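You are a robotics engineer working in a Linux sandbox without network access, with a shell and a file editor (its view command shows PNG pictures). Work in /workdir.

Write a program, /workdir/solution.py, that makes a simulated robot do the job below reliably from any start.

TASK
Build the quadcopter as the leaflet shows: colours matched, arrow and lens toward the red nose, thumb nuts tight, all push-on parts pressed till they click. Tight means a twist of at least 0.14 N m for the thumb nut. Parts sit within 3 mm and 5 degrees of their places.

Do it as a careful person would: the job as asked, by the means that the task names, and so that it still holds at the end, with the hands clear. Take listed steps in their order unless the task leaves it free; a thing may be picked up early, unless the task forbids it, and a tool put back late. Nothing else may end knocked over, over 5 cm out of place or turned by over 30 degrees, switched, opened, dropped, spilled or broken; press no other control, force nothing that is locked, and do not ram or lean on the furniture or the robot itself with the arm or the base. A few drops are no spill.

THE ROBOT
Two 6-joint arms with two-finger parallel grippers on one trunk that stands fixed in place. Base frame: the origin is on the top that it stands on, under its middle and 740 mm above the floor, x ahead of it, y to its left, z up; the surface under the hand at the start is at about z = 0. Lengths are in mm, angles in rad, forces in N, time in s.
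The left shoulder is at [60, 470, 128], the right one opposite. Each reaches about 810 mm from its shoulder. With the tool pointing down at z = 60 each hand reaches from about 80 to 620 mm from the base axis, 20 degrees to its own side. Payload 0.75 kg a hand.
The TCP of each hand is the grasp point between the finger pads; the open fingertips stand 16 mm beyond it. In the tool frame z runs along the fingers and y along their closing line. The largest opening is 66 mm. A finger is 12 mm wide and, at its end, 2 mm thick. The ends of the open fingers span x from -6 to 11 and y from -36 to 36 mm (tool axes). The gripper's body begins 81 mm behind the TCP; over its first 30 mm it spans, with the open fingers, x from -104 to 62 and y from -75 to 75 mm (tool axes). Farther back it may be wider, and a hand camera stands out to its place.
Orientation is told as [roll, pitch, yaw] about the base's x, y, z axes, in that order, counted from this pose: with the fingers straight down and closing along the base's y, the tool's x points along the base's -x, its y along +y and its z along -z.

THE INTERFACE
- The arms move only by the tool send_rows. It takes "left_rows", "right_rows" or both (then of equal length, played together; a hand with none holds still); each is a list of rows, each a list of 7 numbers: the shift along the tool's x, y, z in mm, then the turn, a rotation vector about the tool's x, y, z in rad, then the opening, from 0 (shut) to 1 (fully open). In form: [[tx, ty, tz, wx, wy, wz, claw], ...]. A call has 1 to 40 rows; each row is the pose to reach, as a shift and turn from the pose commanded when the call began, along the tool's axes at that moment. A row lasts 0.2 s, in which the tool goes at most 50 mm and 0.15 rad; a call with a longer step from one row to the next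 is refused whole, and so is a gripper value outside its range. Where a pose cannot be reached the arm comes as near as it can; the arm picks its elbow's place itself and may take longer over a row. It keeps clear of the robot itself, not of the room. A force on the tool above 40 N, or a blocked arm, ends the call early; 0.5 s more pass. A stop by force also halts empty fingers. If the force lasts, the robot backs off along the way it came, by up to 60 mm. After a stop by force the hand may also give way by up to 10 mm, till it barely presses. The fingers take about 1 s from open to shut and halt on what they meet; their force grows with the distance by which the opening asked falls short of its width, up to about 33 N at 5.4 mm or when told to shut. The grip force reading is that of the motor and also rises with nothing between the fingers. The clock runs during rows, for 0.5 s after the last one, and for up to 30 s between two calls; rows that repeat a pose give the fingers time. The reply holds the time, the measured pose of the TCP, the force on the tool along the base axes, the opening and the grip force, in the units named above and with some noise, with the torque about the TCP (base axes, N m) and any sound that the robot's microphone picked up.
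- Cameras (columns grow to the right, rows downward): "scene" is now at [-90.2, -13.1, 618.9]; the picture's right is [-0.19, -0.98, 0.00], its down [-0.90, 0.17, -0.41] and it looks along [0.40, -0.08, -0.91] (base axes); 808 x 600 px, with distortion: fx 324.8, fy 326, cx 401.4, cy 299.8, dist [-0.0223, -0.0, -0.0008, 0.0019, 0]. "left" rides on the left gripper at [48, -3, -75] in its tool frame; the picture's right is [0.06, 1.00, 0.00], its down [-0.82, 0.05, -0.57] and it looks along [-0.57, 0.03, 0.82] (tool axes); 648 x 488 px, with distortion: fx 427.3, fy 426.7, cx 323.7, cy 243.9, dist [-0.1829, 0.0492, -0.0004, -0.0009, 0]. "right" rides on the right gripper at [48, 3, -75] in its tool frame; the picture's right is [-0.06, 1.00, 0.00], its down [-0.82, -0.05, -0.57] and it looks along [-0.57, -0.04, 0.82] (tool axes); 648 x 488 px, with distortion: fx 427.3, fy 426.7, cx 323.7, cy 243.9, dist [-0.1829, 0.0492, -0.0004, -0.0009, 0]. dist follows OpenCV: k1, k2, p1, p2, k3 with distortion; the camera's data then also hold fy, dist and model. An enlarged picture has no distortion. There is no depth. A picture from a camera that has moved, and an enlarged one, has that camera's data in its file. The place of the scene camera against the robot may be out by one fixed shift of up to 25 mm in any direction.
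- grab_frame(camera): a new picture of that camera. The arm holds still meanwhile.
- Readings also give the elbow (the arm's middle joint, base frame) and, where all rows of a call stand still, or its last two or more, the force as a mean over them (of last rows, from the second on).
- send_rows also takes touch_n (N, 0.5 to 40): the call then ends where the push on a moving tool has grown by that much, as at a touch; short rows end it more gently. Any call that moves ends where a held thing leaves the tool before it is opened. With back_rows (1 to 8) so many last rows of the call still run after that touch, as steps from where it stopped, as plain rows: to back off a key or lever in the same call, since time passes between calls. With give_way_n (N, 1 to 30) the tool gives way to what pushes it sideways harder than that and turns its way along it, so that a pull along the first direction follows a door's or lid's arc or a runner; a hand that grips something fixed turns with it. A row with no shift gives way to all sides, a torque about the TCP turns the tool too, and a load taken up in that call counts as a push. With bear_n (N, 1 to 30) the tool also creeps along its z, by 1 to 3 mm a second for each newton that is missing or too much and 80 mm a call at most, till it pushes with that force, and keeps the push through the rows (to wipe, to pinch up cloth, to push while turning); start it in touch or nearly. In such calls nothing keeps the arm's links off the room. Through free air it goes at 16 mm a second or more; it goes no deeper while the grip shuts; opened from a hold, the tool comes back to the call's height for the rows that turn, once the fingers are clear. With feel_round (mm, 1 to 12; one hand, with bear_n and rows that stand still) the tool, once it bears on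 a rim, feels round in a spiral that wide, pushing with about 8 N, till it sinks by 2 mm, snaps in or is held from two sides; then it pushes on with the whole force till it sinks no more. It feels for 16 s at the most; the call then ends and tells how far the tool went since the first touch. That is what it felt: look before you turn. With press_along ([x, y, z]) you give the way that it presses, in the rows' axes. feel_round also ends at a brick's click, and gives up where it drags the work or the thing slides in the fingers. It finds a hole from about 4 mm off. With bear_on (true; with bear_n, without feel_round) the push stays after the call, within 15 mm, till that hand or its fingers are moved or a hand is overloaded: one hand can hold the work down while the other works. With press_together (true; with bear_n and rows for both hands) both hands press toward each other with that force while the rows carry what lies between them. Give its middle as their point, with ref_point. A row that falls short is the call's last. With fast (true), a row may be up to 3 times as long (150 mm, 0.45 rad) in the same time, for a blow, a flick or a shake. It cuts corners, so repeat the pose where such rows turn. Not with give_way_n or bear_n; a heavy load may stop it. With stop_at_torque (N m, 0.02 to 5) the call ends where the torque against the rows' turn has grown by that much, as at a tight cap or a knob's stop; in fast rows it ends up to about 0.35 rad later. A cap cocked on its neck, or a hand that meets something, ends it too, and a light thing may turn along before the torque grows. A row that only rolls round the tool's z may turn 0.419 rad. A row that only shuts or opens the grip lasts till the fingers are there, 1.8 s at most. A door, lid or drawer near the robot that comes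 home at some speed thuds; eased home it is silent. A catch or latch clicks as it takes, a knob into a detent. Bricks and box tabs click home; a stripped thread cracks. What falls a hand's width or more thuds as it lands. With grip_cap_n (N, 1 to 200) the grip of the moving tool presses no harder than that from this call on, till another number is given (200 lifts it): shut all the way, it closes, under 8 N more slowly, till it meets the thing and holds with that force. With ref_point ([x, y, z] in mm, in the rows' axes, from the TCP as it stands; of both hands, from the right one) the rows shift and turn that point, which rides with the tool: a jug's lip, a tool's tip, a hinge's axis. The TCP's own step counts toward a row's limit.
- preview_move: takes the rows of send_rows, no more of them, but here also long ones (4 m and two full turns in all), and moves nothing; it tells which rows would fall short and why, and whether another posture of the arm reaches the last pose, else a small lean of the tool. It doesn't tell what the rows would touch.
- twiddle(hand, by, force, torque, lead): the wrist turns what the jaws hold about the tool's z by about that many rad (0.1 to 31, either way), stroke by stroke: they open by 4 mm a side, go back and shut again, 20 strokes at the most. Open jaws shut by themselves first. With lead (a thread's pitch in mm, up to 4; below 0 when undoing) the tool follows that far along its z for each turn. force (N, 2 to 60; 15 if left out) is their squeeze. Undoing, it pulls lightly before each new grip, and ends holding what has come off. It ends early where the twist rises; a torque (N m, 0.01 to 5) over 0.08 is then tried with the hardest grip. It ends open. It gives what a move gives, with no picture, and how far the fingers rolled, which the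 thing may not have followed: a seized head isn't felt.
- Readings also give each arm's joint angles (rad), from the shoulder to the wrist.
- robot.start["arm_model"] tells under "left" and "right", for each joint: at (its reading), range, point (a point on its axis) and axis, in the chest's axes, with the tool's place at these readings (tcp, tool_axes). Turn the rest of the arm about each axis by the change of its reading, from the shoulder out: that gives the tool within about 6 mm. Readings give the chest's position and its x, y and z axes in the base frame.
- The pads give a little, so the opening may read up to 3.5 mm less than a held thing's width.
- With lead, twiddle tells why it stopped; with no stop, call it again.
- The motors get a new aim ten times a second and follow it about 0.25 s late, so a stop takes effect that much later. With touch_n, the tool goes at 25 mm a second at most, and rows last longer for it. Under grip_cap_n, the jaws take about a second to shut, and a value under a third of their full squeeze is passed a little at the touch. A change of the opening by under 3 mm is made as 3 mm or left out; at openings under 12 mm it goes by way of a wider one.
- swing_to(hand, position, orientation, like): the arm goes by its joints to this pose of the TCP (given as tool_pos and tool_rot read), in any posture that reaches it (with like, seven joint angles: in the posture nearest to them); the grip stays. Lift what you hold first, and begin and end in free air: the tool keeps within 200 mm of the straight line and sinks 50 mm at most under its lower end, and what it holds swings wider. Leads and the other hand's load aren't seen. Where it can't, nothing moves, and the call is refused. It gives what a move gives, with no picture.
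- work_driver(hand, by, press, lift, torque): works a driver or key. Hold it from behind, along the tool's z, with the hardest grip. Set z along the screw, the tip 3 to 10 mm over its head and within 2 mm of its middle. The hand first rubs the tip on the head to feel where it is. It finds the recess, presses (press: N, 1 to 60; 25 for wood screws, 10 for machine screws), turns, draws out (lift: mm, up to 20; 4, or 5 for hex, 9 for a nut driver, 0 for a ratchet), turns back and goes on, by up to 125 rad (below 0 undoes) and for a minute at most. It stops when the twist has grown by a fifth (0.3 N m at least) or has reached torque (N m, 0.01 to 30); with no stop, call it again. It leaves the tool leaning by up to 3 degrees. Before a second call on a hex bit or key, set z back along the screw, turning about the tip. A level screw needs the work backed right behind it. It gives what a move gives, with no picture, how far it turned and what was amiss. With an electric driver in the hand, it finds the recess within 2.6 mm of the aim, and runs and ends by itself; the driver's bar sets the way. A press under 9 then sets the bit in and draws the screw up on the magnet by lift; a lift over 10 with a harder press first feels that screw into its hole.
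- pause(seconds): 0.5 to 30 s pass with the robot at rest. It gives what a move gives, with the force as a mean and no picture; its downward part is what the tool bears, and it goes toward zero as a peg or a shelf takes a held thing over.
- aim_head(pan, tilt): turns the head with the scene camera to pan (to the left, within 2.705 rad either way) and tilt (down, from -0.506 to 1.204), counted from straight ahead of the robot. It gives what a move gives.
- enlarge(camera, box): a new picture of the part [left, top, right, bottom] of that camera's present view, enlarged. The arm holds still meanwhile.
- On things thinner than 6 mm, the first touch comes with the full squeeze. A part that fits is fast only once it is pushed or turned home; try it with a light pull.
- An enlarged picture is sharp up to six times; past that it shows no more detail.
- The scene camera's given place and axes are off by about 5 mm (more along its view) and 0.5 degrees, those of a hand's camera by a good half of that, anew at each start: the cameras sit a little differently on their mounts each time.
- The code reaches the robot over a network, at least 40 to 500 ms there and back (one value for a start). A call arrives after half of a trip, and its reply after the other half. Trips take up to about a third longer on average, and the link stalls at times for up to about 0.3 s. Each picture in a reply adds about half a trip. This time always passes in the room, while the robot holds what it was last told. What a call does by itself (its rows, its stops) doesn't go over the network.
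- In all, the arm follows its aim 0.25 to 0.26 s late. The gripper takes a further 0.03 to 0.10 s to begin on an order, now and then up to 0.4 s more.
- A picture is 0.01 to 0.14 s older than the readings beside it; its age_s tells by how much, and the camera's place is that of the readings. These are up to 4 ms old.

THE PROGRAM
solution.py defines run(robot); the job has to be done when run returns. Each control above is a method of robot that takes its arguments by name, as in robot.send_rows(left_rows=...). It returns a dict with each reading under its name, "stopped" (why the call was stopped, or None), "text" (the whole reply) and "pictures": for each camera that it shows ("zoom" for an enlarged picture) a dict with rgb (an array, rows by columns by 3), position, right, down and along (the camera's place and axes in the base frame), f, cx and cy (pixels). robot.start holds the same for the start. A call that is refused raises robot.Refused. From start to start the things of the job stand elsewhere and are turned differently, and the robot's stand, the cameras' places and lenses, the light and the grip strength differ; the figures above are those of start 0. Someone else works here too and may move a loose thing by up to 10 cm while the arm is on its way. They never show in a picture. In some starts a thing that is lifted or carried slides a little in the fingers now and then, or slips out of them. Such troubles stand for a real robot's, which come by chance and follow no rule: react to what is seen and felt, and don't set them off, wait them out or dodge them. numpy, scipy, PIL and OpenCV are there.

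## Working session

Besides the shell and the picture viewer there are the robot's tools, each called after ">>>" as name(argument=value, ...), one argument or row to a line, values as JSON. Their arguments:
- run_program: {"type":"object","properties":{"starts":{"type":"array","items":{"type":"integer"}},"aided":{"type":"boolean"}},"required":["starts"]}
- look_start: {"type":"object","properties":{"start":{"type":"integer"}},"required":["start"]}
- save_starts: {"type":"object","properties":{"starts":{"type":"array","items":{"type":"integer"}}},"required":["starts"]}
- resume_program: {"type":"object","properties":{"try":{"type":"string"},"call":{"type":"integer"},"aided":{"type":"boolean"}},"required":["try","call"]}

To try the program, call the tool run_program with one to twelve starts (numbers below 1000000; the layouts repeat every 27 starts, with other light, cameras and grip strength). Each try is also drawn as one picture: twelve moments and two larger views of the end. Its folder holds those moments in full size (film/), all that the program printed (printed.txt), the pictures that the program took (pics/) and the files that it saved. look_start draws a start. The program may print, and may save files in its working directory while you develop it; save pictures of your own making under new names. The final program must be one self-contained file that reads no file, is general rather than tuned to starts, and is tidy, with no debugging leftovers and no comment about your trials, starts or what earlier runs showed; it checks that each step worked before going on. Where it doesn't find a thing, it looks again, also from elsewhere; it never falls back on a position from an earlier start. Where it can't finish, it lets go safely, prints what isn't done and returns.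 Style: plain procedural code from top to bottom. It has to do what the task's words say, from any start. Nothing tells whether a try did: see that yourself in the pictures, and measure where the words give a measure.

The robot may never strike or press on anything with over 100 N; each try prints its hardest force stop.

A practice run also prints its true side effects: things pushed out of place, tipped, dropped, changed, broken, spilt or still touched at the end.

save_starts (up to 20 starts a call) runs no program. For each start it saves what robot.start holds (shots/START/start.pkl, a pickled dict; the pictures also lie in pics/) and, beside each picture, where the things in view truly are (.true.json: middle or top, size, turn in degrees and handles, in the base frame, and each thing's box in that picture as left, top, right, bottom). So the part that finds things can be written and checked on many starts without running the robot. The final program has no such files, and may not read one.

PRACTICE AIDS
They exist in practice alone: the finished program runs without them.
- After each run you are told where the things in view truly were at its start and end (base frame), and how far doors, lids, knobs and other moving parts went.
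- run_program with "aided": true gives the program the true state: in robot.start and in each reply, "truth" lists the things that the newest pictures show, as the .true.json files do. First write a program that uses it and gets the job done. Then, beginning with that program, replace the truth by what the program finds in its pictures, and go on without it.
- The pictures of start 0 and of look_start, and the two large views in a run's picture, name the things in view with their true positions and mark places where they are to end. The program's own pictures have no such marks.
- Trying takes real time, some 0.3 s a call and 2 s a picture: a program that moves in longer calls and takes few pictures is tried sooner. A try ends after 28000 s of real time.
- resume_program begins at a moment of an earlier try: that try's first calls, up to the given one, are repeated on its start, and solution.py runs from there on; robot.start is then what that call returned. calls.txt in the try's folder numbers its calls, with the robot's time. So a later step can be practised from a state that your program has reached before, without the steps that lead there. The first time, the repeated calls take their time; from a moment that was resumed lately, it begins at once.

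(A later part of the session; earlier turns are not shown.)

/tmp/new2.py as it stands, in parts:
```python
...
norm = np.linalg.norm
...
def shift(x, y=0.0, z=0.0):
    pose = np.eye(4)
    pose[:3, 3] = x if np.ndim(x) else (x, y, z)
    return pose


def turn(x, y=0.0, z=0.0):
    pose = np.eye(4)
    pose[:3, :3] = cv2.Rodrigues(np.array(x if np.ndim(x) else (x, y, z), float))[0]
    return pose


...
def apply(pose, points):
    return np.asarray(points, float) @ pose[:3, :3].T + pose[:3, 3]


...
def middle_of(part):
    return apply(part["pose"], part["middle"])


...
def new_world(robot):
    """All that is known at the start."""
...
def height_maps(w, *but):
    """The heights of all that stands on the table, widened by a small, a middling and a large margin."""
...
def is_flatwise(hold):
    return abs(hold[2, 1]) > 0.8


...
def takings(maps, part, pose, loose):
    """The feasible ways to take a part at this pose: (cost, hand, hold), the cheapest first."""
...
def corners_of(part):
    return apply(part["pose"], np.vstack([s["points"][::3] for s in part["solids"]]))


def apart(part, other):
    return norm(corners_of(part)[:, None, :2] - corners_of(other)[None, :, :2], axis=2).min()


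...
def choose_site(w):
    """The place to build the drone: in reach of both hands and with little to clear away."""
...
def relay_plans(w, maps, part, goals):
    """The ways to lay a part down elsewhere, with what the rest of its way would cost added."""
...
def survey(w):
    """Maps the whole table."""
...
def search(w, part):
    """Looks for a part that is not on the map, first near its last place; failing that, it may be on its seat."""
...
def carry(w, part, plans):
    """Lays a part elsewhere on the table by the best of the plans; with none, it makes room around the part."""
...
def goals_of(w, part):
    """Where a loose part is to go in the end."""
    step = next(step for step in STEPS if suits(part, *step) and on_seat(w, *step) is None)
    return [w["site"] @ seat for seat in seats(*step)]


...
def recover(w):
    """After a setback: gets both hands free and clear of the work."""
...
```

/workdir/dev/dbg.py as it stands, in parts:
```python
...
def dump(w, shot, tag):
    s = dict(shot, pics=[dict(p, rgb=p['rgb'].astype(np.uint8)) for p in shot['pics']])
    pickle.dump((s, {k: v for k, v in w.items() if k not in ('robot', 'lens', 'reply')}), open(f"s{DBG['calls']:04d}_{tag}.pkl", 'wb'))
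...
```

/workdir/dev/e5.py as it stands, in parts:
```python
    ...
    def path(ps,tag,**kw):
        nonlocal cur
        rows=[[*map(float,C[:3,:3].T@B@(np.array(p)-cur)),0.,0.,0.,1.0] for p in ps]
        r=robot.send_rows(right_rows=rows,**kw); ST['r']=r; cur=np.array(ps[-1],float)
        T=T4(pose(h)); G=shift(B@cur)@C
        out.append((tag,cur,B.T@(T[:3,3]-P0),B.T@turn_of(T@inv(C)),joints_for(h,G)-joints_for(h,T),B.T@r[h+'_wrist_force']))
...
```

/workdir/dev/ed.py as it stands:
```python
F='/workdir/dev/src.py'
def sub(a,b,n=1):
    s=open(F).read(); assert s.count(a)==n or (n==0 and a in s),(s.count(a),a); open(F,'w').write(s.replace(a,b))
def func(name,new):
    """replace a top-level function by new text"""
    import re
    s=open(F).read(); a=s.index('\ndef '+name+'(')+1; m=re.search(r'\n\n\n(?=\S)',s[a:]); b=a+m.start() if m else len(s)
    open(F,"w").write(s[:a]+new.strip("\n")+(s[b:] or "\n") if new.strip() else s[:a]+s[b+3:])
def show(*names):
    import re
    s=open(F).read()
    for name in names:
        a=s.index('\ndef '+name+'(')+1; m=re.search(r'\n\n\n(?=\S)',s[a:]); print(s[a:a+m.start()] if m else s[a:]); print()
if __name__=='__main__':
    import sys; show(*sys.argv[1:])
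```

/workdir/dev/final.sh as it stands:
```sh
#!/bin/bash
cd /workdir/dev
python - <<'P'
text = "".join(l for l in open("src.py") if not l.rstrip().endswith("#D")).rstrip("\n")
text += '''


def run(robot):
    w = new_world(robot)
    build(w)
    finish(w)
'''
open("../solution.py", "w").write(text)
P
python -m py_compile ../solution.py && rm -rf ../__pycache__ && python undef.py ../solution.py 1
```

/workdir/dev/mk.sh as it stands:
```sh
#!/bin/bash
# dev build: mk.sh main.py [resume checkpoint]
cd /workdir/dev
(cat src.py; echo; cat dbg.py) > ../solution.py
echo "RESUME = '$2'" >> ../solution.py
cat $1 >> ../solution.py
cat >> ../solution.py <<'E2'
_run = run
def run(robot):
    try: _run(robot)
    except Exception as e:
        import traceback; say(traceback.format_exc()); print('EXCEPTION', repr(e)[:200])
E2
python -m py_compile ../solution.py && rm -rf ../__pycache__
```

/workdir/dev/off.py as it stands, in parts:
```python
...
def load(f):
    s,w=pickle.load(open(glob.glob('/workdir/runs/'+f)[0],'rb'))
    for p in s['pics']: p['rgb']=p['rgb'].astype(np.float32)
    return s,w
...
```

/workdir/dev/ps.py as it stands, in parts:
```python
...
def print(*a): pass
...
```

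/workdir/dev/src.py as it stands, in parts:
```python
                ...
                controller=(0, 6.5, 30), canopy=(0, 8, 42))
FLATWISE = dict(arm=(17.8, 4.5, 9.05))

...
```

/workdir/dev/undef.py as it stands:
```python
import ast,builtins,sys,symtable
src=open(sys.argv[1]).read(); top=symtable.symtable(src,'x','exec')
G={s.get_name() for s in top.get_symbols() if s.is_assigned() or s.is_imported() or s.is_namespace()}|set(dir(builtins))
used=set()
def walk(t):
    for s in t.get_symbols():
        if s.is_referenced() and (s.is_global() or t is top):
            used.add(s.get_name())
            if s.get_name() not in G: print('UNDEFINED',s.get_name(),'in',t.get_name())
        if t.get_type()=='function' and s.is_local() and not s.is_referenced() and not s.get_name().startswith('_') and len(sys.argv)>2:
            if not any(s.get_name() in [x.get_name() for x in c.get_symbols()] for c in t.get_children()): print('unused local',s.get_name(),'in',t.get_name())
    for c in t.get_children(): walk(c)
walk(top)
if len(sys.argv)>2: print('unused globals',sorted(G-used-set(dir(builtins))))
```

```bash
cd /workdir/dev; cat > t92.py <<'E'
import sys,pickle,copy,time,numpy as np
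sys.path.insert(0,'/tmp'); sys.dont_write_bytecode=True
S=__import__('new2')
_,w=pickle.load(open('/workdir/runs/083_start150/ck1331_cameraNone.pkl','rb'))
a=next(p for p in w['parts'] if p['kind']=='antenna')
for x,y,yaw in [(92,25,242),(92,25,230),(92,25,255),(95,25,242),(90,30,242)]:
  a['rest']=a['rests'][1]; a['pose']=S.shift(x,y)@S.turn(0,0,np.radians(yaw))@a['rest']; a['failed']=[]
  print(x,y,yaw,np.linalg.norm(S.corners_of(a)[:,:2]-(20,0),axis=1).min(), S.apart(a,w['body']))
  for but in ([a],[a,w['body']]):
    t=S.takings(S.height_maps(w,*but),a,a['pose'],True); print('  ',len(t),[(round(c,1),h,bool(S.is_flatwise(o))) for c,h,o in t[:4]])
E
python t92.py
```

```text
92 25 242 56.603149762513546 33.88326169110997
   0 []
   0 []
92 25 230 53.960363254096926 34.49442169613758
   0 []
   0 []
92 25 255 60.28015032902581 34.73479761673449
   0 []
   12 [(np.float64(8.3), 'right', True), (np.float64(8.3), 'left', True), (np.float64(8.5), 'right', True), (np.float64(8.7), 'left', True)]
95 25 242 59.56980599005911 31.8280484292473
   0 []
   0 []
90 30 242 55.53046437675863 32.005871833357325
   0 []
   0 []
```

```bash
cd /workdir/dev; python - <<'E'
from ed import *
sub('FLATWISE = dict(arm=(17.8, 4.5, 9.05))','FLATWISE = dict(arm=(17.8, 4.5, 9.05), antenna=(0, 23, 46))')
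E
cat x37.py; cat > x38.py <<'E'

def run(robot):
    robot = Logged(robot) if 'Logged' in globals() else robot
    w = new_world(robot)
    survey(w)
    w["site"] = choose_site(w)
    part = next(p for p in w["parts"] if p["kind"] == "antenna")
    global holds
    every = holds
    for least in (0, 0.25, 0.6):
        try:
            if part["pose"] is None:
                search(w, part)
            holds = lambda p, pose, loose: [(c, h) for c, h in every(p, pose, loose) if p is not part or is_flatwise(h) and np.arccos(np.clip(-(pose @ h)[2, 2], -1, 1)) > least]
            plans = relay_plans(w, height_maps(w, part), part, goals_of(w, part))
            if not plans:
                print('no plan', least); continue
            carry(w, part, plans)
            print('ok', least, np.round(middle_of(part)), 'goal', np.round(apply(plans[0][3], part["middle"])))
        except Setback as e:
            print('SETBACK', least, e); holds = every; recover(w)
E
grep -n "^class\|^def " dbg.py
```

```text
def run(robot):
    robot = Proxy(robot)
    if RESUME:
        w = restore(robot, RESUME)
        if 'setback' in RESUME:
            try: recover(w)
            except Setback as e: say('SETBACK in first recover', e); recover(w)
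    else:
        w = new_world(robot)
    build(w)
    if all(on_seat(w, 'arm', c) for c in range(4)) and w['body']['pose'] is not None:
        say('END'); measure_arms(w)
    finish(w)
4:def say(*a):
7:class Proxy:
24:def note(*a):
27:def dbg_reply(w, hand, reply, expected):
30:def dbg_pic(shot, tag, things=()):
40:def checkpoint(w, tag):
43:def restore(robot, path):
48:def deg(step): return np.r_[step[:3], np.degrees(step[3:])]
49:def dump(w, shot, tag):
52:def truth_near(p, kind, r=70):
```

```bash
cd /workdir/dev; sed -i "s/    robot = Logged(robot).*/    robot = Proxy(robot)/" x38.py; ./mk.sh x38.py
```

```text
(no output)
```

>>> run_program(
  starts=[147,151,154,155],
)

```text
start 147: the program ran to its end; ended at 191 s after 136 calls; force stops 0; side effects: none; picture: runs/084_start147/film.png
truly, at the start (base frame, mm): drone body middle [298.0, -19.0, 15.0], turned -4.0 degrees; motor arm middle [231.0, 262.0, 19.0], turned 76.0 degrees; motor arm middle [261.0, 378.0, 19.0], turned 95.0 degrees; motor arm middle [342.0, 220.0, 19.0], turned 108.0 degrees; motor arm middle [348.0, 383.0, 19.0], turned 83.0 degrees; top deck middle [481.0, 304.0, 7.0], turned -84.0 degrees; flight controller middle [270.0, 177.0, 7.0], turned 121.0 degrees; canopy middle [450.0, -213.0, 12.0], turned -56.0 degrees; battery pack middle [158.0, -308.0, 13.0], turned 179.0 degrees; drone camera middle [281.0, -277.0, 11.0], turned 120.0 degrees; antenna middle [297.0, 482.0, 8.0], turned 162.0 degrees; propeller middle [418.0, 14.0, 9.0], turned -106.0 degrees; propeller middle [415.0, -367.0, 9.0], turned 177.0 degrees; propeller middle [321.0, -147.0, 9.0], turned -49.0 degrees; propeller middle [510.0, -373.0, 9.0], turned 66.0 degrees; thumb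 nut middle [161.0, -365.0, 7.0], turned 23.0 degrees
truly, at the end (base frame, mm): drone body middle [298.0, -19.0, 15.0], turned -4.0 degrees; motor arm middle [231.0, 262.0, 19.0], turned 76.0 degrees; motor arm middle [261.0, 378.0, 19.0], turned 95.0 degrees; motor arm middle [342.0, 220.0, 19.0], turned 108.0 degrees; motor arm middle [348.0, 383.0, 19.0], turned 83.0 degrees; top deck middle [481.0, 304.0, 7.0], turned -84.0 degrees; flight controller middle [270.0, 177.0, 7.0], turned 121.0 degrees; canopy middle [450.0, -213.0, 12.0], turned -56.0 degrees; battery pack middle [158.0, -308.0, 13.0], turned 179.0 degrees; drone camera middle [281.0, -277.0, 11.0], turned 120.0 degrees; antenna middle [454.0, 392.0, 8.0], turned -91.0 degrees; propeller middle [418.0, 14.0, 9.0], turned -106.0 degrees; propeller middle [415.0, -367.0, 9.0], turned 177.0 degrees; propeller middle [321.0, -147.0, 9.0], turned -49.0 degrees; propeller middle [510.0, -373.0, 9.0], turned 66.0 degrees; thumb nut middle [161.0, -365.0, 7.0], turned 23.0 degrees
ok 0 [450. 393.   8.] goal [450. 400.   8.]
ok 0.25 [451. 399.   8.] goal [450. 400.   8.]
ok 0.6 [449. 401.   7.] goal [450. 400.   8.]

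start 151: the program ran to its end; ended at 168 s after 102 calls; force stops 0; side effects: none; picture: runs/084_start151/film.png
truly, at the start (base frame, mm): drone body middle [404.0, 0.0, 15.0], turned 164.0 degrees; motor arm middle [259.0, 138.0, 19.0], turned 82.0 degrees; motor arm middle [373.0, 276.0, 19.0], turned 90.0 degrees; motor arm middle [362.0, 160.0, 19.0], turned 68.0 degrees; motor arm middle [280.0, 291.0, 19.0], turned 66.0 degrees; top deck middle [510.0, 255.0, 7.0], turned 145.0 degrees; flight controller middle [199.0, -347.0, 7.0], turned 68.0 degrees; canopy middle [80.0, -128.0, 12.0], turned -146.0 degrees; battery pack middle [284.0, -2.0, 13.0], turned 172.0 degrees; drone camera middle [186.0, -207.0, 11.0], turned 15.0 degrees; antenna middle [92.0, 71.0, 8.0], turned 75.0 degrees; propeller middle [331.0, -383.0, 9.0], turned -150.0 degrees; propeller middle [373.0, -196.0, 9.0], turned 161.0 degrees; propeller middle [490.0, -312.0, 9.0], turned -73.0 degrees; propeller middle [614.0, -347.0, 9.0], turned -25.0 degrees; thumb nut middle [365.0, -143.0, 7.0], turned 73.0 degrees
truly, at the end (base frame, mm): drone body middle [404.0, 0.0, 15.0], turned 164.0 degrees; motor arm middle [259.0, 138.0, 19.0], turned 82.0 degrees; motor arm middle [373.0, 276.0, 19.0], turned 90.0 degrees; motor arm middle [362.0, 160.0, 19.0], turned 68.0 degrees; top deck middle [510.0, 255.0, 7.0], turned 145.0 degrees; flight controller middle [199.0, -347.0, 7.0], turned 68.0 degrees; canopy middle [80.0, -128.0, 12.0], turned -146.0 degrees; battery pack middle [284.0, -2.0, 13.0], turned 172.0 degrees; drone camera middle [186.0, -207.0, 11.0], turned 15.0 degrees; antenna middle [108.0, 157.0, 8.0], turned -76.0 degrees; propeller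 middle [331.0, -383.0, 9.0], turned -150.0 degrees; propeller middle [373.0, -196.0, 9.0], turned 161.0 degrees; propeller middle [490.0, -312.0, 9.0], turned -73.0 degrees; propeller middle [614.0, -347.0, 9.0], turned -25.0 degrees; thumb nut middle [365.0, -143.0, 7.0], turned 73.0 degrees; thumb nut middle [434.0, -292.0, 7.0], turned 144.0 degrees
ok 0 [111. 155.   8.] goal [110. 160.   8.]
ok 0.25 [110. 160.   7.] goal [110. 160.   8.]
no plan 0.6

start 154: the program ran to its end; ended at 209 s after 139 calls; force stops 0; side effects: none; picture: runs/084_start154/film.png
truly, at the start (base frame, mm): drone body middle [371.0, 103.0, 15.0], turned -163.0 degrees; motor arm middle [96.0, 129.0, 19.0], turned 110.0 degrees; motor arm middle [217.0, 307.0, 19.0], turned 92.0 degrees; motor arm middle [217.0, 110.0, 19.0], turned 107.0 degrees; motor arm middle [304.0, 357.0, 19.0], turned 118.0 degrees; top deck middle [55.0, 279.0, 7.0], turned -4.0 degrees; flight controller middle [252.0, 19.0, 7.0], turned 166.0 degrees; canopy middle [279.0, -180.0, 12.0], turned 37.0 degrees; battery pack middle [268.0, -351.0, 13.0], turned -50.0 degrees; drone camera middle [150.0, 10.0, 11.0], turned -72.0 degrees; antenna middle [334.0, 251.0, 8.0], turned -154.0 degrees; propeller middle [411.0, -64.0, 9.0], turned -154.0 degrees; propeller middle [426.0, -387.0, 9.0], turned -175.0 degrees; propeller middle [27.0, -230.0, 9.0], turned 77.0 degrees; propeller middle [447.0, -306.0, 9.0], turned -147.0 degrees; thumb nut middle [92.0, -84.0, 7.0], turned 65.0 degrees
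truly, at the end (base frame, mm): drone body middle [371.0, 103.0, 15.0], turned -163.0 degrees; motor arm middle [96.0, 129.0, 19.0], turned 110.0 degrees; motor arm middle [217.0, 307.0, 19.0], turned 92.0 degrees; motor arm middle [217.0, 110.0, 19.0], turned 107.0 degrees; motor arm middle [304.0, 357.0, 19.0], turned 118.0 degrees; top deck middle [55.0, 279.0, 7.0], turned -4.0 degrees; flight controller middle [252.0, 19.0, 7.0], turned 166.0 degrees; canopy middle [279.0, -180.0, 12.0], turned 37.0 degrees; battery pack middle [268.0, -351.0, 13.0], turned -50.0 degrees; drone camera middle [150.0, 10.0, 11.0], turned -72.0 degrees; antenna middle [288.0, 258.0, 8.0], turned 55.0 degrees; propeller middle [411.0, -64.0, 9.0], turned -154.0 degrees; propeller middle [426.0, -387.0, 9.0], turned -175.0 degrees; propeller middle [27.0, -230.0, 9.0], turned 77.0 degrees; propeller middle [447.0, -306.0, 9.0], turned -147.0 degrees; thumb nut middle [92.0, -84.0, 7.0], turned 65.0 degrees
ok 0 [351. 258.   8.] goal [350. 260.   8.]
ok 0.25 [331. 260.   8.] goal [330. 260.   8.]
ok 0.6 [290. 259.   8.] goal [290. 260.   8.]

start 155: the program ran to its end; ended at 205 s after 131 calls; force stops 0; side effects: none; picture: runs/084_start155/film.png
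truly, at the start (base frame, mm): drone body middle [323.0, 6.0, 15.0], turned -158.0 degrees; motor arm middle [144.0, 153.0, 19.0], turned 68.0 degrees; motor arm middle [180.0, 291.0, 19.0], turned 109.0 degrees; motor arm middle [420.0, 170.0, 19.0], turned 55.0 degrees; motor arm middle [294.0, 279.0, 19.0], turned 74.0 degrees; top deck middle [478.0, 384.0, 7.0], turned 151.0 degrees; flight controller middle [328.0, -163.0, 7.0], turned 161.0 degrees; canopy middle [198.0, -127.0, 12.0], turned -172.0 degrees; battery pack middle [439.0, -23.0, 13.0], turned 26.0 degrees; drone camera middle [224.0, -375.0, 11.0], turned -102.0 degrees; antenna middle [235.0, 162.0, 8.0], turned 108.0 degrees; propeller middle [101.0, -230.0, 9.0], turned -15.0 degrees; propeller middle [382.0, -367.0, 9.0], turned 23.0 degrees; propeller middle [422.0, -206.0, 9.0], turned 65.0 degrees; propeller middle [580.0, -387.0, 9.0], turned -62.0 degrees; thumb nut middle [329.0, 191.0, 7.0], turned 81.0 degrees
truly, at the end (base frame, mm): drone body middle [323.0, 6.0, 15.0], turned -158.0 degrees; motor arm middle [144.0, 153.0, 19.0], turned 68.0 degrees; motor arm middle [180.0, 291.0, 19.0], turned 109.0 degrees; motor arm middle [420.0, 170.0, 19.0], turned 55.0 degrees; motor arm middle [294.0, 279.0, 19.0], turned 74.0 degrees; top deck middle [478.0, 384.0, 7.0], turned 151.0 degrees; flight controller middle [328.0, -163.0, 7.0], turned 161.0 degrees; canopy middle [198.0, -127.0, 12.0], turned -172.0 degrees; battery pack middle [439.0, -23.0, 13.0], turned 26.0 degrees; drone camera middle [224.0, -375.0, 11.0], turned -102.0 degrees; antenna middle [228.0, 199.0, 8.0], turned -49.0 degrees; propeller middle [101.0, -230.0, 9.0], turned -15.0 degrees; propeller middle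 [382.0, -367.0, 9.0], turned 23.0 degrees; propeller middle [422.0, -206.0, 9.0], turned 65.0 degrees; propeller middle [580.0, -387.0, 9.0], turned -62.0 degrees; thumb nut middle [329.0, 191.0, 7.0], turned 81.0 degrees
ok 0 [251. 181.   8.] goal [250. 180.   8.]
ok 0.25 [229. 200.   7.] goal [230. 200.   8.]
ok 0.6 [229. 199.   8.] goal [230. 200.   8.]
```

```bash
cd /workdir/dev; ./final.sh | grep -v "unused local"; cp ../solution.py old/final085.py; diff old/final082.py ../solution.py | grep -c '^[<>]'; awk 'length>130' ../solution.py | wc -l; grep -c "#D\|say(\|dump(\|dbg_pic\|checkpoint\|pickle\|open(" ../solution.py; df -h /workdir | tail -1
```

```text
unused globals ['run']
18
0
0
/dev/vda        252G   36G   46G  44% /
```

>>> run_program(
  starts=[159,160,161,162,163,164,165,166,167,168,169,170],
)

```text
start 159: the program ran to its end; ended at 2502 s after 1784 calls; force stops 0; side effects: none; picture: runs/085_start159/film.png
truly, at the start (base frame, mm): drone body middle [267.0, 87.0, 15.0], turned 66.0 degrees; motor arm middle [197.0, 217.0, 19.0], turned 91.0 degrees; motor arm middle [199.0, 364.0, 19.0], turned 69.0 degrees; motor arm middle [290.0, 304.0, 19.0], turned 110.0 degrees; motor arm middle [245.0, 474.0, 19.0], turned 117.0 degrees; top deck middle [406.0, 298.0, 7.0], turned -13.0 degrees; flight controller middle [104.0, 65.0, 7.0], turned 62.0 degrees; canopy middle [56.0, -295.0, 12.0], turned 52.0 degrees; battery pack middle [410.0, 127.0, 13.0], turned 87.0 degrees; drone camera middle [483.0, -283.0, 11.0], turned -166.0 degrees; antenna middle [304.0, 207.0, 8.0], turned -174.0 degrees; propeller middle [298.0, -160.0, 9.0], turned -127.0 degrees; propeller middle [292.0, -380.0, 9.0], turned 45.0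 degrees; propeller middle [386.0, -290.0, 9.0], turned -78.0 degrees; propeller middle [401.0, -31.0, 9.0], turned 173.0 degrees; thumb nut middle [419.0, -166.0, 7.0], turned 92.0 degrees
truly, at the end (base frame, mm): drone body middle [213.0, 39.0, 15.0], turned -173.0 degrees; motor arm middle [166.0, -41.0, 22.0], turned -127.0 degrees; motor arm middle [280.0, -29.0, 22.0], turned -38.0 degrees; motor arm middle [265.0, 85.0, 22.0], turned 52.0 degrees; motor arm middle [152.0, 71.0, 22.0], turned 142.0 degrees; top deck middle [218.0, 4.0, 24.0], turned -173.0 degrees; canopy middle [216.0, 21.0, 33.0], turned -83.0 degrees; battery pack middle [222.0, -28.0, 34.0], turned 7.0 degrees; drone camera middle [210.0, 71.0, 32.0], turned -173.0 degrees; antenna middle [226.0, -63.0, 44.0], turned 97.0 degrees; propeller middle [148.0, -65.0, 45.0], turned -157.0 degrees; propeller middle [129.0, 89.0, 45.0], turned -38.0 degrees; propeller middle [283.0, 108.0, 45.0], turned 52.0 degrees; propeller middle [302.0, -46.0, 45.0], turned 172.0 degrees; thumb nut middle [185.0, -16.0, 27.0], turned 132.0 degrees; thumb nut middle [245.0, 59.0, 27.0], turned 53.0 degrees
nut: the nut is not where it was
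The quadcopter is built.

start 160: the program ran to its end; ended at 2541 s after 1674 calls; force stops 0; side effects: none; picture: runs/085_start160/film.png
truly, at the start (base frame, mm): drone body middle [233.0, 41.0, 15.0], turned 125.0 degrees; motor arm middle [253.0, 200.0, 19.0], turned 122.0 degrees; motor arm middle [236.0, 382.0, 19.0], turned 111.0 degrees; motor arm middle [369.0, 254.0, 19.0], turned 89.0 degrees; motor arm middle [380.0, 405.0, 19.0], turned 96.0 degrees; top deck middle [473.0, 276.0, 7.0], turned 6.0 degrees; flight controller middle [437.0, 16.0, 7.0], turned 171.0 degrees; canopy middle [614.0, -301.0, 12.0], turned -8.0 degrees; battery pack middle [56.0, -206.0, 13.0], turned -143.0 degrees; drone camera middle [271.0, -127.0, 11.0], turned -142.0 degrees; antenna middle [491.0, 97.0, 8.0], turned -50.0 degrees; propeller middle [367.0, -3.0, 9.0], turned -102.0 degrees; propeller middle [396.0, -289.0, 9.0], turned 88.0 degrees; propeller middle [370.0, -397.0, 9.0], turned -5.0 degrees; propeller middle [490.0, -439.0, 9.0], turned 113.0 degrees; thumb nut middle [360.0, 144.0, 7.0], turned 78.0 degrees
truly, at the end (base frame, mm): drone body middle [245.0, 16.0, 15.0], turned 99.0 degrees; motor arm middle [293.0, -34.0, 22.0], turned -36.0 degrees; motor arm middle [181.0, -52.0, 22.0], turned -125.0 degrees; motor arm middle [163.0, 61.0, 22.0], turned 143.0 degrees; motor arm middle [275.0, 78.0, 22.0], turned 53.0 degrees; top deck middle [210.0, 11.0, 24.0], turned 99.0 degrees; canopy middle [227.0, 14.0, 33.0], turned 8.0 degrees; battery pack middle [178.0, 6.0, 34.0], turned 99.0 degrees; drone camera middle [277.0, 21.0, 32.0], turned 98.0 degrees; antenna middle [143.0, 1.0, 44.0], turned 153.0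 degrees; propeller middle [140.0, 78.0, 45.0], turned -37.0 degrees; propeller middle [293.0, 102.0, 45.0], turned 83.0 degrees; propeller middle [316.0, -51.0, 45.0], turned -6.0 degrees; propeller middle [164.0, -76.0, 45.0], turned -35.0 degrees; thumb nut middle [256.0, 52.0, 27.0], turned 92.0 degrees; thumb nut middle [189.0, 41.0, 27.0], turned -99.0 degrees
controller: the controller is not where it was
The quadcopter is built.

start 161: the program ran to its end; ended at 2221 s after 1513 calls; force stops 0; side effects: none; picture: runs/085_start161/film.png
truly, at the start (base frame, mm): drone body middle [287.0, 91.0, 15.0], turned 113.0 degrees; motor arm middle [155.0, 215.0, 19.0], turned 65.0 degrees; motor arm middle [246.0, 401.0, 19.0], turned 98.0 degrees; motor arm middle [327.0, 268.0, 19.0], turned 78.0 degrees; motor arm middle [400.0, 297.0, 19.0], turned 89.0 degrees; top deck middle [518.0, 430.0, 7.0], turned -144.0 degrees; flight controller middle [370.0, -108.0, 7.0], turned -120.0 degrees; canopy middle [433.0, -129.0, 12.0], turned -162.0 degrees; battery pack middle [124.0, -217.0, 13.0], turned 170.0 degrees; drone camera middle [276.0, -225.0, 11.0], turned -64.0 degrees; antenna middle [421.0, 180.0, 8.0], turned -149.0 degrees; propeller middle [236.0, -138.0, 9.0], turned 54.0 degrees; propeller middle [439.0, -333.0, 9.0], turned 87.0 degrees; propeller middle [471.0, 30.0, 9.0], turned 174.0 degrees; propeller middle [189.0, -396.0, 9.0], turned 82.0 degrees; thumb nut middle [307.0, -437.0, 7.0], turned 149.0 degrees
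truly, at the end (base frame, mm): drone body middle [212.0, 6.0, 15.0], turned -172.0 degrees; motor arm middle [263.0, 54.0, 22.0], turned 53.0 degrees; motor arm middle [277.0, -60.0, 22.0], turned -37.0 degrees; motor arm middle [165.0, -74.0, 22.0], turned -129.0 degrees; motor arm middle [149.0, 39.0, 22.0], turned 143.0 degrees; top deck middle [217.0, -29.0, 24.0], turned -172.0 degrees; canopy middle [214.0, -11.0, 33.0], turned -82.0 degrees; battery pack middle [221.0, -61.0, 34.0], turned -171.0 degrees; drone camera middle [208.0, 39.0, 32.0], turned -171.0 degrees; antenna middle [226.0, -95.0, 44.0], turned -51.0 degrees; propeller middle [147.0, -97.0, 45.0], turned -129.0 degrees; propeller middle [126.0, 56.0, 45.0], turned 143.0 degrees; propeller middle [281.0, 77.0, 45.0], turned 144.0 degrees; propeller middle [300.0, -77.0, 45.0], turned -7.0 degrees; thumb nut middle [176.0, 19.0, 27.0], turned -2.0 degrees; thumb nut middle [252.0, -40.0, 27.0], turned -164.0 degrees
The quadcopter is built.

start 162: the program ran to its end; ended at 2389 s after 1640 calls; force stops 0; side effects: none; picture: runs/085_start162/film.png
truly, at the start (base frame, mm): drone body middle [252.0, -108.0, 15.0], turned -107.0 degrees; motor arm middle [169.0, 251.0, 19.0], turned 90.0 degrees; motor arm middle [221.0, 121.0, 19.0], turned 78.0 degrees; motor arm middle [259.0, 291.0, 19.0], turned 104.0 degrees; top deck middle [370.0, 213.0, 7.0], turned -177.0 degrees; flight controller middle [220.0, -245.0, 7.0], turned -118.0 degrees; canopy middle [383.0, -108.0, 12.0], turned -154.0 degrees; battery pack middle [219.0, -314.0, 13.0], turned -58.0 degrees; propeller middle [274.0, -598.0, 9.0], turned 107.0 degrees; propeller middle [237.0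, -451.0, 9.0], turned 145.0 degrees; propeller middle [331.0, -520.0, 9.0], turned -78.0 degrees; propeller middle [383.0, -410.0, 9.0], turned -158.0 degrees; thumb nut middle [315.0, -226.0, 7.0], turned 107.0 degrees; thumb nut middle [272.0, -263.0, 7.0], turned 161.0 degrees; quadcopter leaflet middle [551.0, -71.0, 133.0], turned -91.0 degrees
truly, at the end (base frame, mm): drone body middle [210.0, 22.0, 15.0], turned -168.0 degrees; motor arm middle [258.0, 73.0, 22.0], turned 57.0 degrees; motor arm middle [282.0, -38.0, 22.0], turned -32.0 degrees; motor arm middle [171.0, -63.0, 22.0], turned -122.0 degrees; motor arm middle [146.0, 49.0, 22.0], turned 147.0 degrees; top deck middle [217.0, -13.0, 24.0], turned -168.0 degrees; canopy middle [214.0, 5.0, 33.0], turned 12.0 degrees; battery pack middle [224.0, -44.0, 34.0], turned -168.0 degrees; drone camera middle [203.0, 54.0, 32.0], turned -168.0 degrees; propeller middle [274.0, 97.0, 45.0], turned 87.0 degrees; thumb nut middle [254.0, -21.0, 27.0], turned 102.0 degrees; thumb nut middle [174.0, 31.0, 27.0], turned 27.0 degrees
The quadcopter is built.

start 163: the program ran to its end; ended at 2380 s after 1676 calls; force stops 0; side effects: none; picture: runs/085_start163/film.png
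truly, at the start (base frame, mm): drone body middle [352.0, -26.0, 15.0], turned -50.0 degrees; motor arm middle [79.0, 130.0, 19.0], turned 115.0 degrees; motor arm middle [104.0, 274.0, 19.0], turned 86.0 degrees; motor arm middle [234.0, 259.0, 19.0], turned 62.0 degrees; motor arm middle [345.0, 328.0, 19.0], turned 56.0 degrees; top deck middle [284.0, 494.0, 7.0], turned -38.0 degrees; flight controller middle [196.0, -76.0, 7.0], turned -46.0 degrees; canopy middle [305.0, 102.0, 12.0], turned 135.0 degrees; battery pack middle [220.0, -264.0, 13.0], turned -51.0 degrees; drone camera middle [220.0, -188.0, 11.0], turned -21.0 degrees; antenna middle [304.0, 178.0, 8.0], turned -121.0 degrees; propeller middle [360.0, -151.0, 9.0], turned 156.0 degrees; propeller middle [383.0, -439.0, 9.0], turned 142.0 degrees; propeller middle [498.0, -220.0, 9.0], turned -175.0 degrees; propeller middle [494.0, -328.0, 9.0], turned -160.0 degrees; thumb nut middle [77.0, -48.0, 7.0], turned 154.0 degrees
truly, at the end (base frame, mm): drone body middle [243.0, 16.0, 15.0], turned 113.0 degrees; motor arm middle [302.0, -22.0, 22.0], turned -23.0 degrees; motor arm middle [197.0, -65.0, 22.0], turned -113.0 degrees; motor arm middle [153.0, 39.0, 22.0], turned 158.0 degrees; motor arm middle [258.0, 83.0, 22.0], turned 68.0 degrees; top deck middle [211.0, 2.0, 24.0], turned 112.0 degrees; canopy middle [227.0, 9.0, 33.0], turned 112.0 degrees; battery pack middle [181.0, -10.0, 34.0], turned -67.0 degrees; drone camera middle [274.0, 28.0, 32.0], turned 112.0 degrees; antenna middle [149.0, -24.0, 44.0], turned -159.0 degrees; propeller middle [126.0, 50.0, 45.0], turned 157.0 degrees; propeller middle [186.0, -92.0, 45.0], turned -52.0 degrees; propeller middle [329.0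, -33.0, 45.0], turned 97.0 degrees; propeller middle [269.0, 110.0, 45.0], turned -81.0 degrees; thumb nut middle [272.0, -9.0, 27.0], turned 54.0 degrees; thumb nut middle [246.0, 54.0, 27.0], turned 103.0 degrees
arm: the controller is not where it was
The quadcopter is built.

start 164: the program ran to its end; ended at 2930 s after 1609 calls; force stops 1, the hardest at 40 N; side effects: none; picture: runs/085_start164/film.png
truly, at the start (base frame, mm): drone body middle [241.0, 65.0, 15.0], turned 85.0 degrees; motor arm middle [187.0, 228.0, 19.0], turned 56.0 degrees; motor arm middle [260.0, 350.0, 19.0], turned 94.0 degrees; motor arm middle [386.0, 152.0, 19.0], turned 118.0 degrees; motor arm middle [373.0, 395.0, 19.0], turned 106.0 degrees; top deck middle [526.0, 269.0, 7.0], turned -78.0 degrees; flight controller middle [440.0, -226.0, 7.0], turned 171.0 degrees; canopy middle [495.0, -159.0, 12.0], turned 60.0 degrees; antenna middle [276.0, 226.0, 8.0], turned 139.0 degrees; propeller middle [417.0, -98.0, 9.0], turned -102.0 degrees; propeller middle [484.0, -390.0, 9.0], turned 3.0 degrees; propeller middle [471.0, 7.0, 9.0], turned 140.0 degrees; propeller middle [300.0, -161.0, 9.0], turned -70.0 degrees; thumb nut middle [320.0, -36.0, 7.0], turned 15.0 degrees; thumb nut middle [290.0, -76.0, 7.0], turned 149.0 degrees; thumb nut middle [400.0, -282.0, 7.0], turned 56.0 degrees
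truly, at the end (base frame, mm): drone body middle [254.0, 12.0, 15.0], turned 110.0 degrees; motor arm middle [311.0, -29.0, 22.0], turned -26.0 degrees; motor arm middle [204.0, -67.0, 22.0], turned -114.0 degrees; motor arm middle [165.0, 40.0, 22.0], turned 155.0 degrees; motor arm middle [273.0, 79.0, 22.0], turned 63.0 degrees; top deck middle [221.0, 1.0, 24.0], turned 109.0 degrees; canopy middle [238.0, 6.0, 33.0], turned 110.0 degrees; battery pack middle [190.0, -10.0, 34.0], turned 110.0 degrees; drone camera middle [285.0, 23.0, 32.0], turned 109.0 degrees; antenna middle [157.0, -22.0, 44.0], turned -157.0 degrees; propeller middle [139.0, 53.0, 45.0], turned -54.0 degrees; propeller middle [192.0, -93.0, 45.0], turned -24.0 degrees; propeller middle [337.0, -42.0, 45.0], turned 125.0 degrees; propeller middle [286.0, 105.0, 45.0], turned -116.0 degrees
arm: the purple propeller is not where it was
camera: the camera does not sit right
The quadcopter is built.

start 165: the program ran to its end; ended at 2552 s after 1649 calls; force stops 0; side effects: none; picture: runs/085_start165/film.png
truly, at the start (base frame, mm): drone body middle [225.0, 38.0, 15.0], turned 42.0 degrees; motor arm middle [202.0, 180.0, 19.0], turned 113.0 degrees; motor arm middle [229.0, 308.0, 19.0], turned 89.0 degrees; motor arm middle [290.0, 207.0, 19.0], turned 72.0 degrees; motor arm middle [324.0, 371.0, 19.0], turned 93.0 degrees; top deck middle [438.0, 190.0, 7.0], turned -147.0 degrees; flight controller middle [489.0, -46.0, 7.0], turned 134.0 degrees; canopy middle [352.0, -90.0, 12.0], turned -158.0 degrees; battery pack middle [398.0, -353.0, 13.0], turned 134.0 degrees; drone camera middle [103.0, -320.0, 11.0], turned 43.0 degrees; antenna middle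 [498.0, 314.0, 8.0], turned -171.0 degrees; propeller middle [393.0, -264.0, 9.0], turned 124.0 degrees; propeller middle [270.0, -360.0, 9.0], turned -36.0 degrees; propeller middle [398.0, -468.0, 9.0], turned -75.0 degrees; propeller middle [171.0, -149.0, 9.0], turned -36.0 degrees; thumb nut middle [341.0, 28.0, 7.0], turned -51.0 degrees
truly, at the end (base frame, mm): drone body middle [207.0, 51.0, 15.0], turned -166.0 degrees; motor arm middle [253.0, 104.0, 22.0], turned 60.0 degrees; motor arm middle [281.0, -7.0, 22.0], turned -30.0 degrees; motor arm middle [171.0, -35.0, 22.0], turned -119.0 degrees; motor arm middle [143.0, 76.0, 22.0], turned 149.0 degrees; top deck middle [216.0, 17.0, 24.0], turned -165.0 degrees; canopy middle [212.0, 34.0, 33.0], turned -75.0 degrees; battery pack middle [225.0, -14.0, 34.0], turned -165.0 degrees; drone camera middle [199.0, 83.0, 32.0], turned -165.0 degrees; antenna middle [233.0, -48.0, 44.0], turned -106.0 degrees; propeller middle [268.0, 129.0, 45.0], turned -89.0 degrees; propeller middle [307.0, -21.0, 45.0], turned 29.0 degrees; propeller middle [157.0, -60.0, 45.0], turned 30.0 degrees; propeller middle [118.0, 91.0, 45.0], turned 150.0 degrees; thumb nut middle [253.0, 10.0, 27.0], turned 177.0 degrees; thumb nut middle [170.0, 59.0, 27.0], turned 75.0 degrees
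The quadcopter is built.

start 166: the program ran to its end; ended at 3276 s after 2074 calls; force stops 0; side effects: none; picture: runs/085_start166/film.png
truly, at the start (base frame, mm): drone body middle [435.0, -99.0, 15.0], turned -33.0 degrees; motor arm middle [153.0, 71.0, 19.0], turned 100.0 degrees; motor arm middle [245.0, 214.0, 19.0], turned 88.0 degrees; motor arm middle [308.0, 98.0, 19.0], turned 87.0 degrees; motor arm middle [347.0, 314.0, 19.0], turned 68.0 degrees; top deck middle [432.0, 123.0, 7.0], turned 148.0 degrees; flight controller middle [314.0, -174.0, 7.0], turned 61.0 degrees; canopy middle [472.0, -307.0, 12.0], turned -77.0 degrees; battery pack middle [198.0, -320.0, 13.0], turned 73.0 degrees; drone camera middle [317.0, -434.0, 11.0], turned -8.0 degrees; antenna middle [585.0, 270.0, 8.0], turned 155.0 degrees; propeller middle [199.0, -132.0, 9.0], turned 30.0 degrees; propeller middle [543.0, -314.0, 9.0], turned 115.0 degrees; propeller middle [278.0, -38.0, 9.0], turned 97.0 degrees; propeller middle [466.0, -533.0, 9.0], turned 3.0 degrees; thumb nut middle [249.0, 46.0, 7.0], turned -25.0 degrees
truly, at the end (base frame, mm): drone body middle [200.0, 17.0, 15.0], turned -75.0 degrees; motor arm middle [286.0, -19.0, 22.0], turned -30.0 degrees; motor arm middle [257.0, 91.0, 22.0], turned 60.0 degrees; motor arm middle [147.0, 62.0, 22.0], turned 151.0 degrees; motor arm middle [177.0, -48.0, 22.0], turned -120.0 degrees; top deck middle [234.0, 26.0, 24.0], turned -75.0 degrees; canopy middle [217.0, 22.0, 33.0], turned 14.0 degrees; battery pack middle [266.0, 34.0, 34.0], turned -76.0 degrees; drone camera middle [169.0, 9.0, 32.0], turned -75.0 degrees; antenna middle [300.0, 43.0, 44.0], turned 13.0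 degrees; propeller middle [122.0, 76.0, 45.0], turned -29.0 degrees; propeller middle [272.0, 117.0, 45.0], turned 91.0 degrees; propeller middle [312.0, -33.0, 45.0], turned -151.0 degrees; propeller middle [162.0, -73.0, 45.0], turned -60.0 degrees; thumb nut middle [193.0, -20.0, 27.0], turned 177.0 degrees; thumb nut middle [175.0, 46.0, 27.0], turned -1.0 degrees
The quadcopter is built.

start 167: the program ran to its end; ended at 2322 s after 1429 calls; force stops 0; side effects: none; picture: runs/085_start167/film.png
truly, at the start (base frame, mm): drone body middle [237.0, -91.0, 15.0], turned 45.0 degrees; motor arm middle [141.0, 107.0, 19.0], turned 118.0 degrees; motor arm middle [105.0, 271.0, 19.0], turned 51.0 degrees; motor arm middle [210.0, 221.0, 19.0], turned 93.0 degrees; motor arm middle [328.0, 345.0, 19.0], turned 123.0 degrees; top deck middle [396.0, 145.0, 7.0], turned 137.0 degrees; flight controller middle [400.0, -2.0, 7.0], turned -59.0 degrees; canopy middle [307.0, -502.0, 12.0], turned 0.0 degrees; battery pack middle [243.0, -403.0, 13.0], turned 128.0 degrees; drone camera middle [178.0, -398.0, 11.0], turned -6.0 degrees; antenna middle [211.0, 80.0, 8.0], turned 128.0 degrees; propeller middle [429.0, -238.0, 9.0], turned -31.0 degrees; propeller middle [496.0, -340.0, 9.0], turned 105.0 degrees; propeller middle [215.0, -317.0, 9.0], turned 31.0 degrees; propeller middle [397.0, -128.0, 9.0], turned -151.0 degrees; thumb nut middle [335.0, -232.0, 7.0], turned -135.0 degrees
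truly, at the end (base frame, mm): drone body middle [225.0, -20.0, 15.0], turned 9.0 degrees; motor arm middle [174.0, -68.0, 22.0], turned -126.0 degrees; motor arm middle [156.0, 44.0, 22.0], turned 145.0 degrees; motor arm middle [270.0, 62.0, 22.0], turned 54.0 degrees; motor arm middle [287.0, -50.0, 22.0], turned -35.0 degrees; top deck middle [219.0, 15.0, 24.0], turned 9.0 degrees; canopy middle [222.0, -3.0, 33.0], turned 99.0 degrees; battery pack middle [214.0, 47.0, 34.0], turned 9.0 degrees; drone camera middle [230.0, -53.0, 32.0], turned 9.0 degrees; antenna middle [209.0, 81.0, 44.0], turned 101.0 degrees; propeller middle [157.0, -92.0, 45.0], turned 145.0 degrees; propeller middle [311.0, -67.0, 45.0], turned 25.0 degrees; propeller middle [287.0, 85.0, 45.0], turned -65.0 degrees; propeller middle [133.0, 61.0, 45.0], turned -35.0 degrees; thumb nut middle [250.0, 36.0, 27.0], turned 49.0 degrees; thumb nut middle [194.0, -42.0, 27.0], turned 87.0 degrees
The quadcopter is built.

start 168: the program ran to its end; ended at 2531 s after 1570 calls; force stops 0; side effects: none; picture: runs/085_start168/film.png
truly, at the start (base frame, mm): drone body middle [212.0, 16.0, 15.0], turned -85.0 degrees; motor arm middle [233.0, 154.0, 19.0], turned 109.0 degrees; motor arm middle [233.0, 271.0, 19.0], turned 72.0 degrees; motor arm middle [424.0, 152.0, 19.0], turned 57.0 degrees; motor arm middle [292.0, 193.0, 19.0], turned 87.0 degrees; top deck middle [462.0, 294.0, 7.0], turned -74.0 degrees; flight controller middle [370.0, 10.0, 7.0], turned 137.0 degrees; canopy middle [411.0, -189.0, 12.0], turned -28.0 degrees; battery pack middle [128.0, -91.0, 13.0], turned -59.0 degrees; drone camera middle [273.0, -497.0, 11.0], turned -66.0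 degrees; antenna middle [152.0, 147.0, 8.0], turned -19.0 degrees; propeller middle [215.0, -313.0, 9.0], turned 119.0 degrees; propeller middle [283.0, -170.0, 9.0], turned -122.0 degrees; propeller middle [315.0, -305.0, 9.0], turned 63.0 degrees; propeller middle [423.0, -548.0, 9.0], turned -36.0 degrees; thumb nut middle [312.0, -43.0, 7.0], turned 44.0 degrees
truly, at the end (base frame, mm): drone body middle [213.0, 5.0, 15.0], turned -83.0 degrees; motor arm middle [293.0, -42.0, 22.0], turned -37.0 degrees; motor arm middle [181.0, -57.0, 22.0], turned -127.0 degrees; motor arm middle [166.0, 57.0, 22.0], turned 142.0 degrees; motor arm middle [280.0, 71.0, 22.0], turned 52.0 degrees; top deck middle [247.0, 10.0, 24.0], turned -83.0 degrees; canopy middle [230.0, 7.0, 33.0], turned 97.0 degrees; battery pack middle [280.0, 13.0, 34.0], turned 97.0 degrees; drone camera middle [180.0, 1.0, 32.0], turned -83.0 degrees; antenna middle [314.0, 18.0, 44.0], turned -23.0 degrees; propeller middle [143.0, 75.0, 45.0], turned -37.0 degrees; propeller middle [163.0, -80.0, 45.0], turned 174.0 degrees; propeller middle [317.0, -60.0, 45.0], turned 52.0 degrees; propeller middle [298.0, 94.0, 45.0], turned 52.0 degrees; thumb nut middle [200.0, -31.0, 27.0], turned 149.0 degrees; thumb nut middle [260.0, 45.0, 27.0], turned 178.0 degrees
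The quadcopter is built.

start 169: the program ran to its end; ended at 1965 s after 1404 calls; force stops 0; side effects: none; picture: runs/085_start169/film.png
truly, at the start (base frame, mm): drone body middle [172.0, 27.0, 15.0], turned 16.0 degrees; motor arm middle [223.0, 246.0, 19.0], turned 63.0 degrees; motor arm middle [250.0, 392.0, 19.0], turned 115.0 degrees; motor arm middle [377.0, 233.0, 19.0], turned 80.0 degrees; motor arm middle [320.0, 399.0, 19.0], turned 99.0 degrees; top deck middle [492.0, 420.0, 7.0], turned 10.0 degrees; flight controller middle [314.0, 143.0, 7.0], turned 159.0 degrees; canopy middle [259.0, -237.0, 12.0], turned -15.0 degrees; battery pack middle [116.0, -178.0, 13.0], turned 101.0 degrees; drone camera middle [457.0, -122.0, 11.0], turned -75.0 degrees; antenna middle [456.0, 231.0, 8.0], turned -147.0 degrees; propeller middle [272.0, 6.0, 9.0], turned 100.0 degrees; propeller middle [645.0, -300.0, 9.0], turned 146.0 degrees; propeller middle [243.0, -348.0, 9.0], turned 21.0 degrees; propeller middle [381.0, -319.0, 9.0], turned -34.0 degrees; thumb nut middle [353.0, -10.0, 7.0], turned 145.0 degrees
truly, at the end (base frame, mm): drone body middle [241.0, 24.0, 15.0], turned 174.0 degrees; motor arm middle [303.0, 59.0, 22.0], turned 40.0 degrees; motor arm middle [291.0, -55.0, 22.0], turned -50.0 degrees; motor arm middle [178.0, -44.0, 22.0], turned -140.0 degrees; motor arm middle [188.0, 70.0, 22.0], turned 130.0 degrees; top deck middle [237.0, -10.0, 24.0], turned 174.0 degrees; canopy middle [239.0, 7.0, 33.0], turned -6.0 degrees; battery pack middle [234.0, -42.0, 34.0], turned 174.0 degrees; drone camera middle [245.0, 58.0, 32.0], turned 175.0 degrees; antenna middle [230.0, -77.0, 44.0], turned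 154.0 degrees; propeller middle [156.0, -62.0, 45.0], turned -19.0 degrees; propeller middle [309.0, -78.0, 45.0], turned -19.0 degrees; propeller middle [325.0, 78.0, 45.0], turned -141.0 degrees; propeller middle [170.0, 92.0, 45.0], turned 130.0 degrees; thumb nut middle [202.0, -23.0, 27.0], turned 54.0 degrees; thumb nut middle [277.0, 38.0, 27.0], turned 125.0 degrees
The quadcopter is built.

start 170: the program ran to its end; ended at 2846 s after 1692 calls; force stops 0; side effects: none; picture: runs/085_start170/film.png
truly, at the start (base frame, mm): drone body middle [189.0, 25.0, 15.0], turned -93.0 degrees; motor arm middle [177.0, 257.0, 19.0], turned 84.0 degrees; motor arm middle [199.0, 407.0, 19.0], turned 98.0 degrees; motor arm middle [455.0, 222.0, 19.0], turned 50.0 degrees; motor arm middle [269.0, 420.0, 19.0], turned 99.0 degrees; top deck middle [525.0, 410.0, 7.0], turned -6.0 degrees; flight controller middle [474.0, 112.0, 7.0], turned -173.0 degrees; canopy middle [465.0, -127.0, 12.0], turned 131.0 degrees; battery pack middle [425.0, -448.0, 13.0], turned 92.0 degrees; drone camera middle [279.0, -310.0, 11.0], turned 38.0 degrees; antenna middle [258.0, 155.0, 8.0], turned -2.0 degrees; propeller middle [425.0, -37.0, 9.0], turned 130.0 degrees; propeller middle [215.0, -125.0, 9.0], turned 128.0 degrees; propeller middle [309.0, -218.0, 9.0], turned 119.0 degrees; propeller middle [398.0, -322.0, 9.0], turned -50.0 degrees; thumb nut middle [587.0, -278.0, 7.0], turned 103.0 degrees
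truly, at the end (base frame, mm): drone body middle [186.0, 8.0, 15.0], turned -88.0 degrees; motor arm middle [145.0, 63.0, 22.0], turned 137.0 degrees; motor arm middle [259.0, 68.0, 22.0], turned 47.0 degrees; motor arm middle [263.0, -47.0, 22.0], turned -42.0 degrees; motor arm middle [149.0, -51.0, 22.0], turned -132.0 degrees; top deck middle [221.0, 9.0, 24.0], turned -89.0 degrees; canopy middle [204.0, 8.0, 33.0], turned 1.0 degrees; battery pack middle [254.0, 9.0, 34.0], turned -89.0 degrees; drone camera middle [153.0, 7.0, 32.0], turned -89.0 degrees; antenna middle [289.0, 10.0, 44.0], turned -31.0 degrees; propeller middle [123.0, 83.0, 45.0], turned 168.0 degrees; propeller middle [129.0, -72.0, 45.0], turned -11.0 degrees; propeller middle [284.0, -66.0, 45.0], turned -42.0 degrees; propeller middle [279.0, 89.0, 45.0], turned -72.0 degrees; thumb nut middle [169.0, 41.0, 27.0], turned 55.0 degrees; thumb nut middle [238.0, -25.0, 27.0], turned -24.0 degrees
nut: the nut is not where it was
The quadcopter is built.
```

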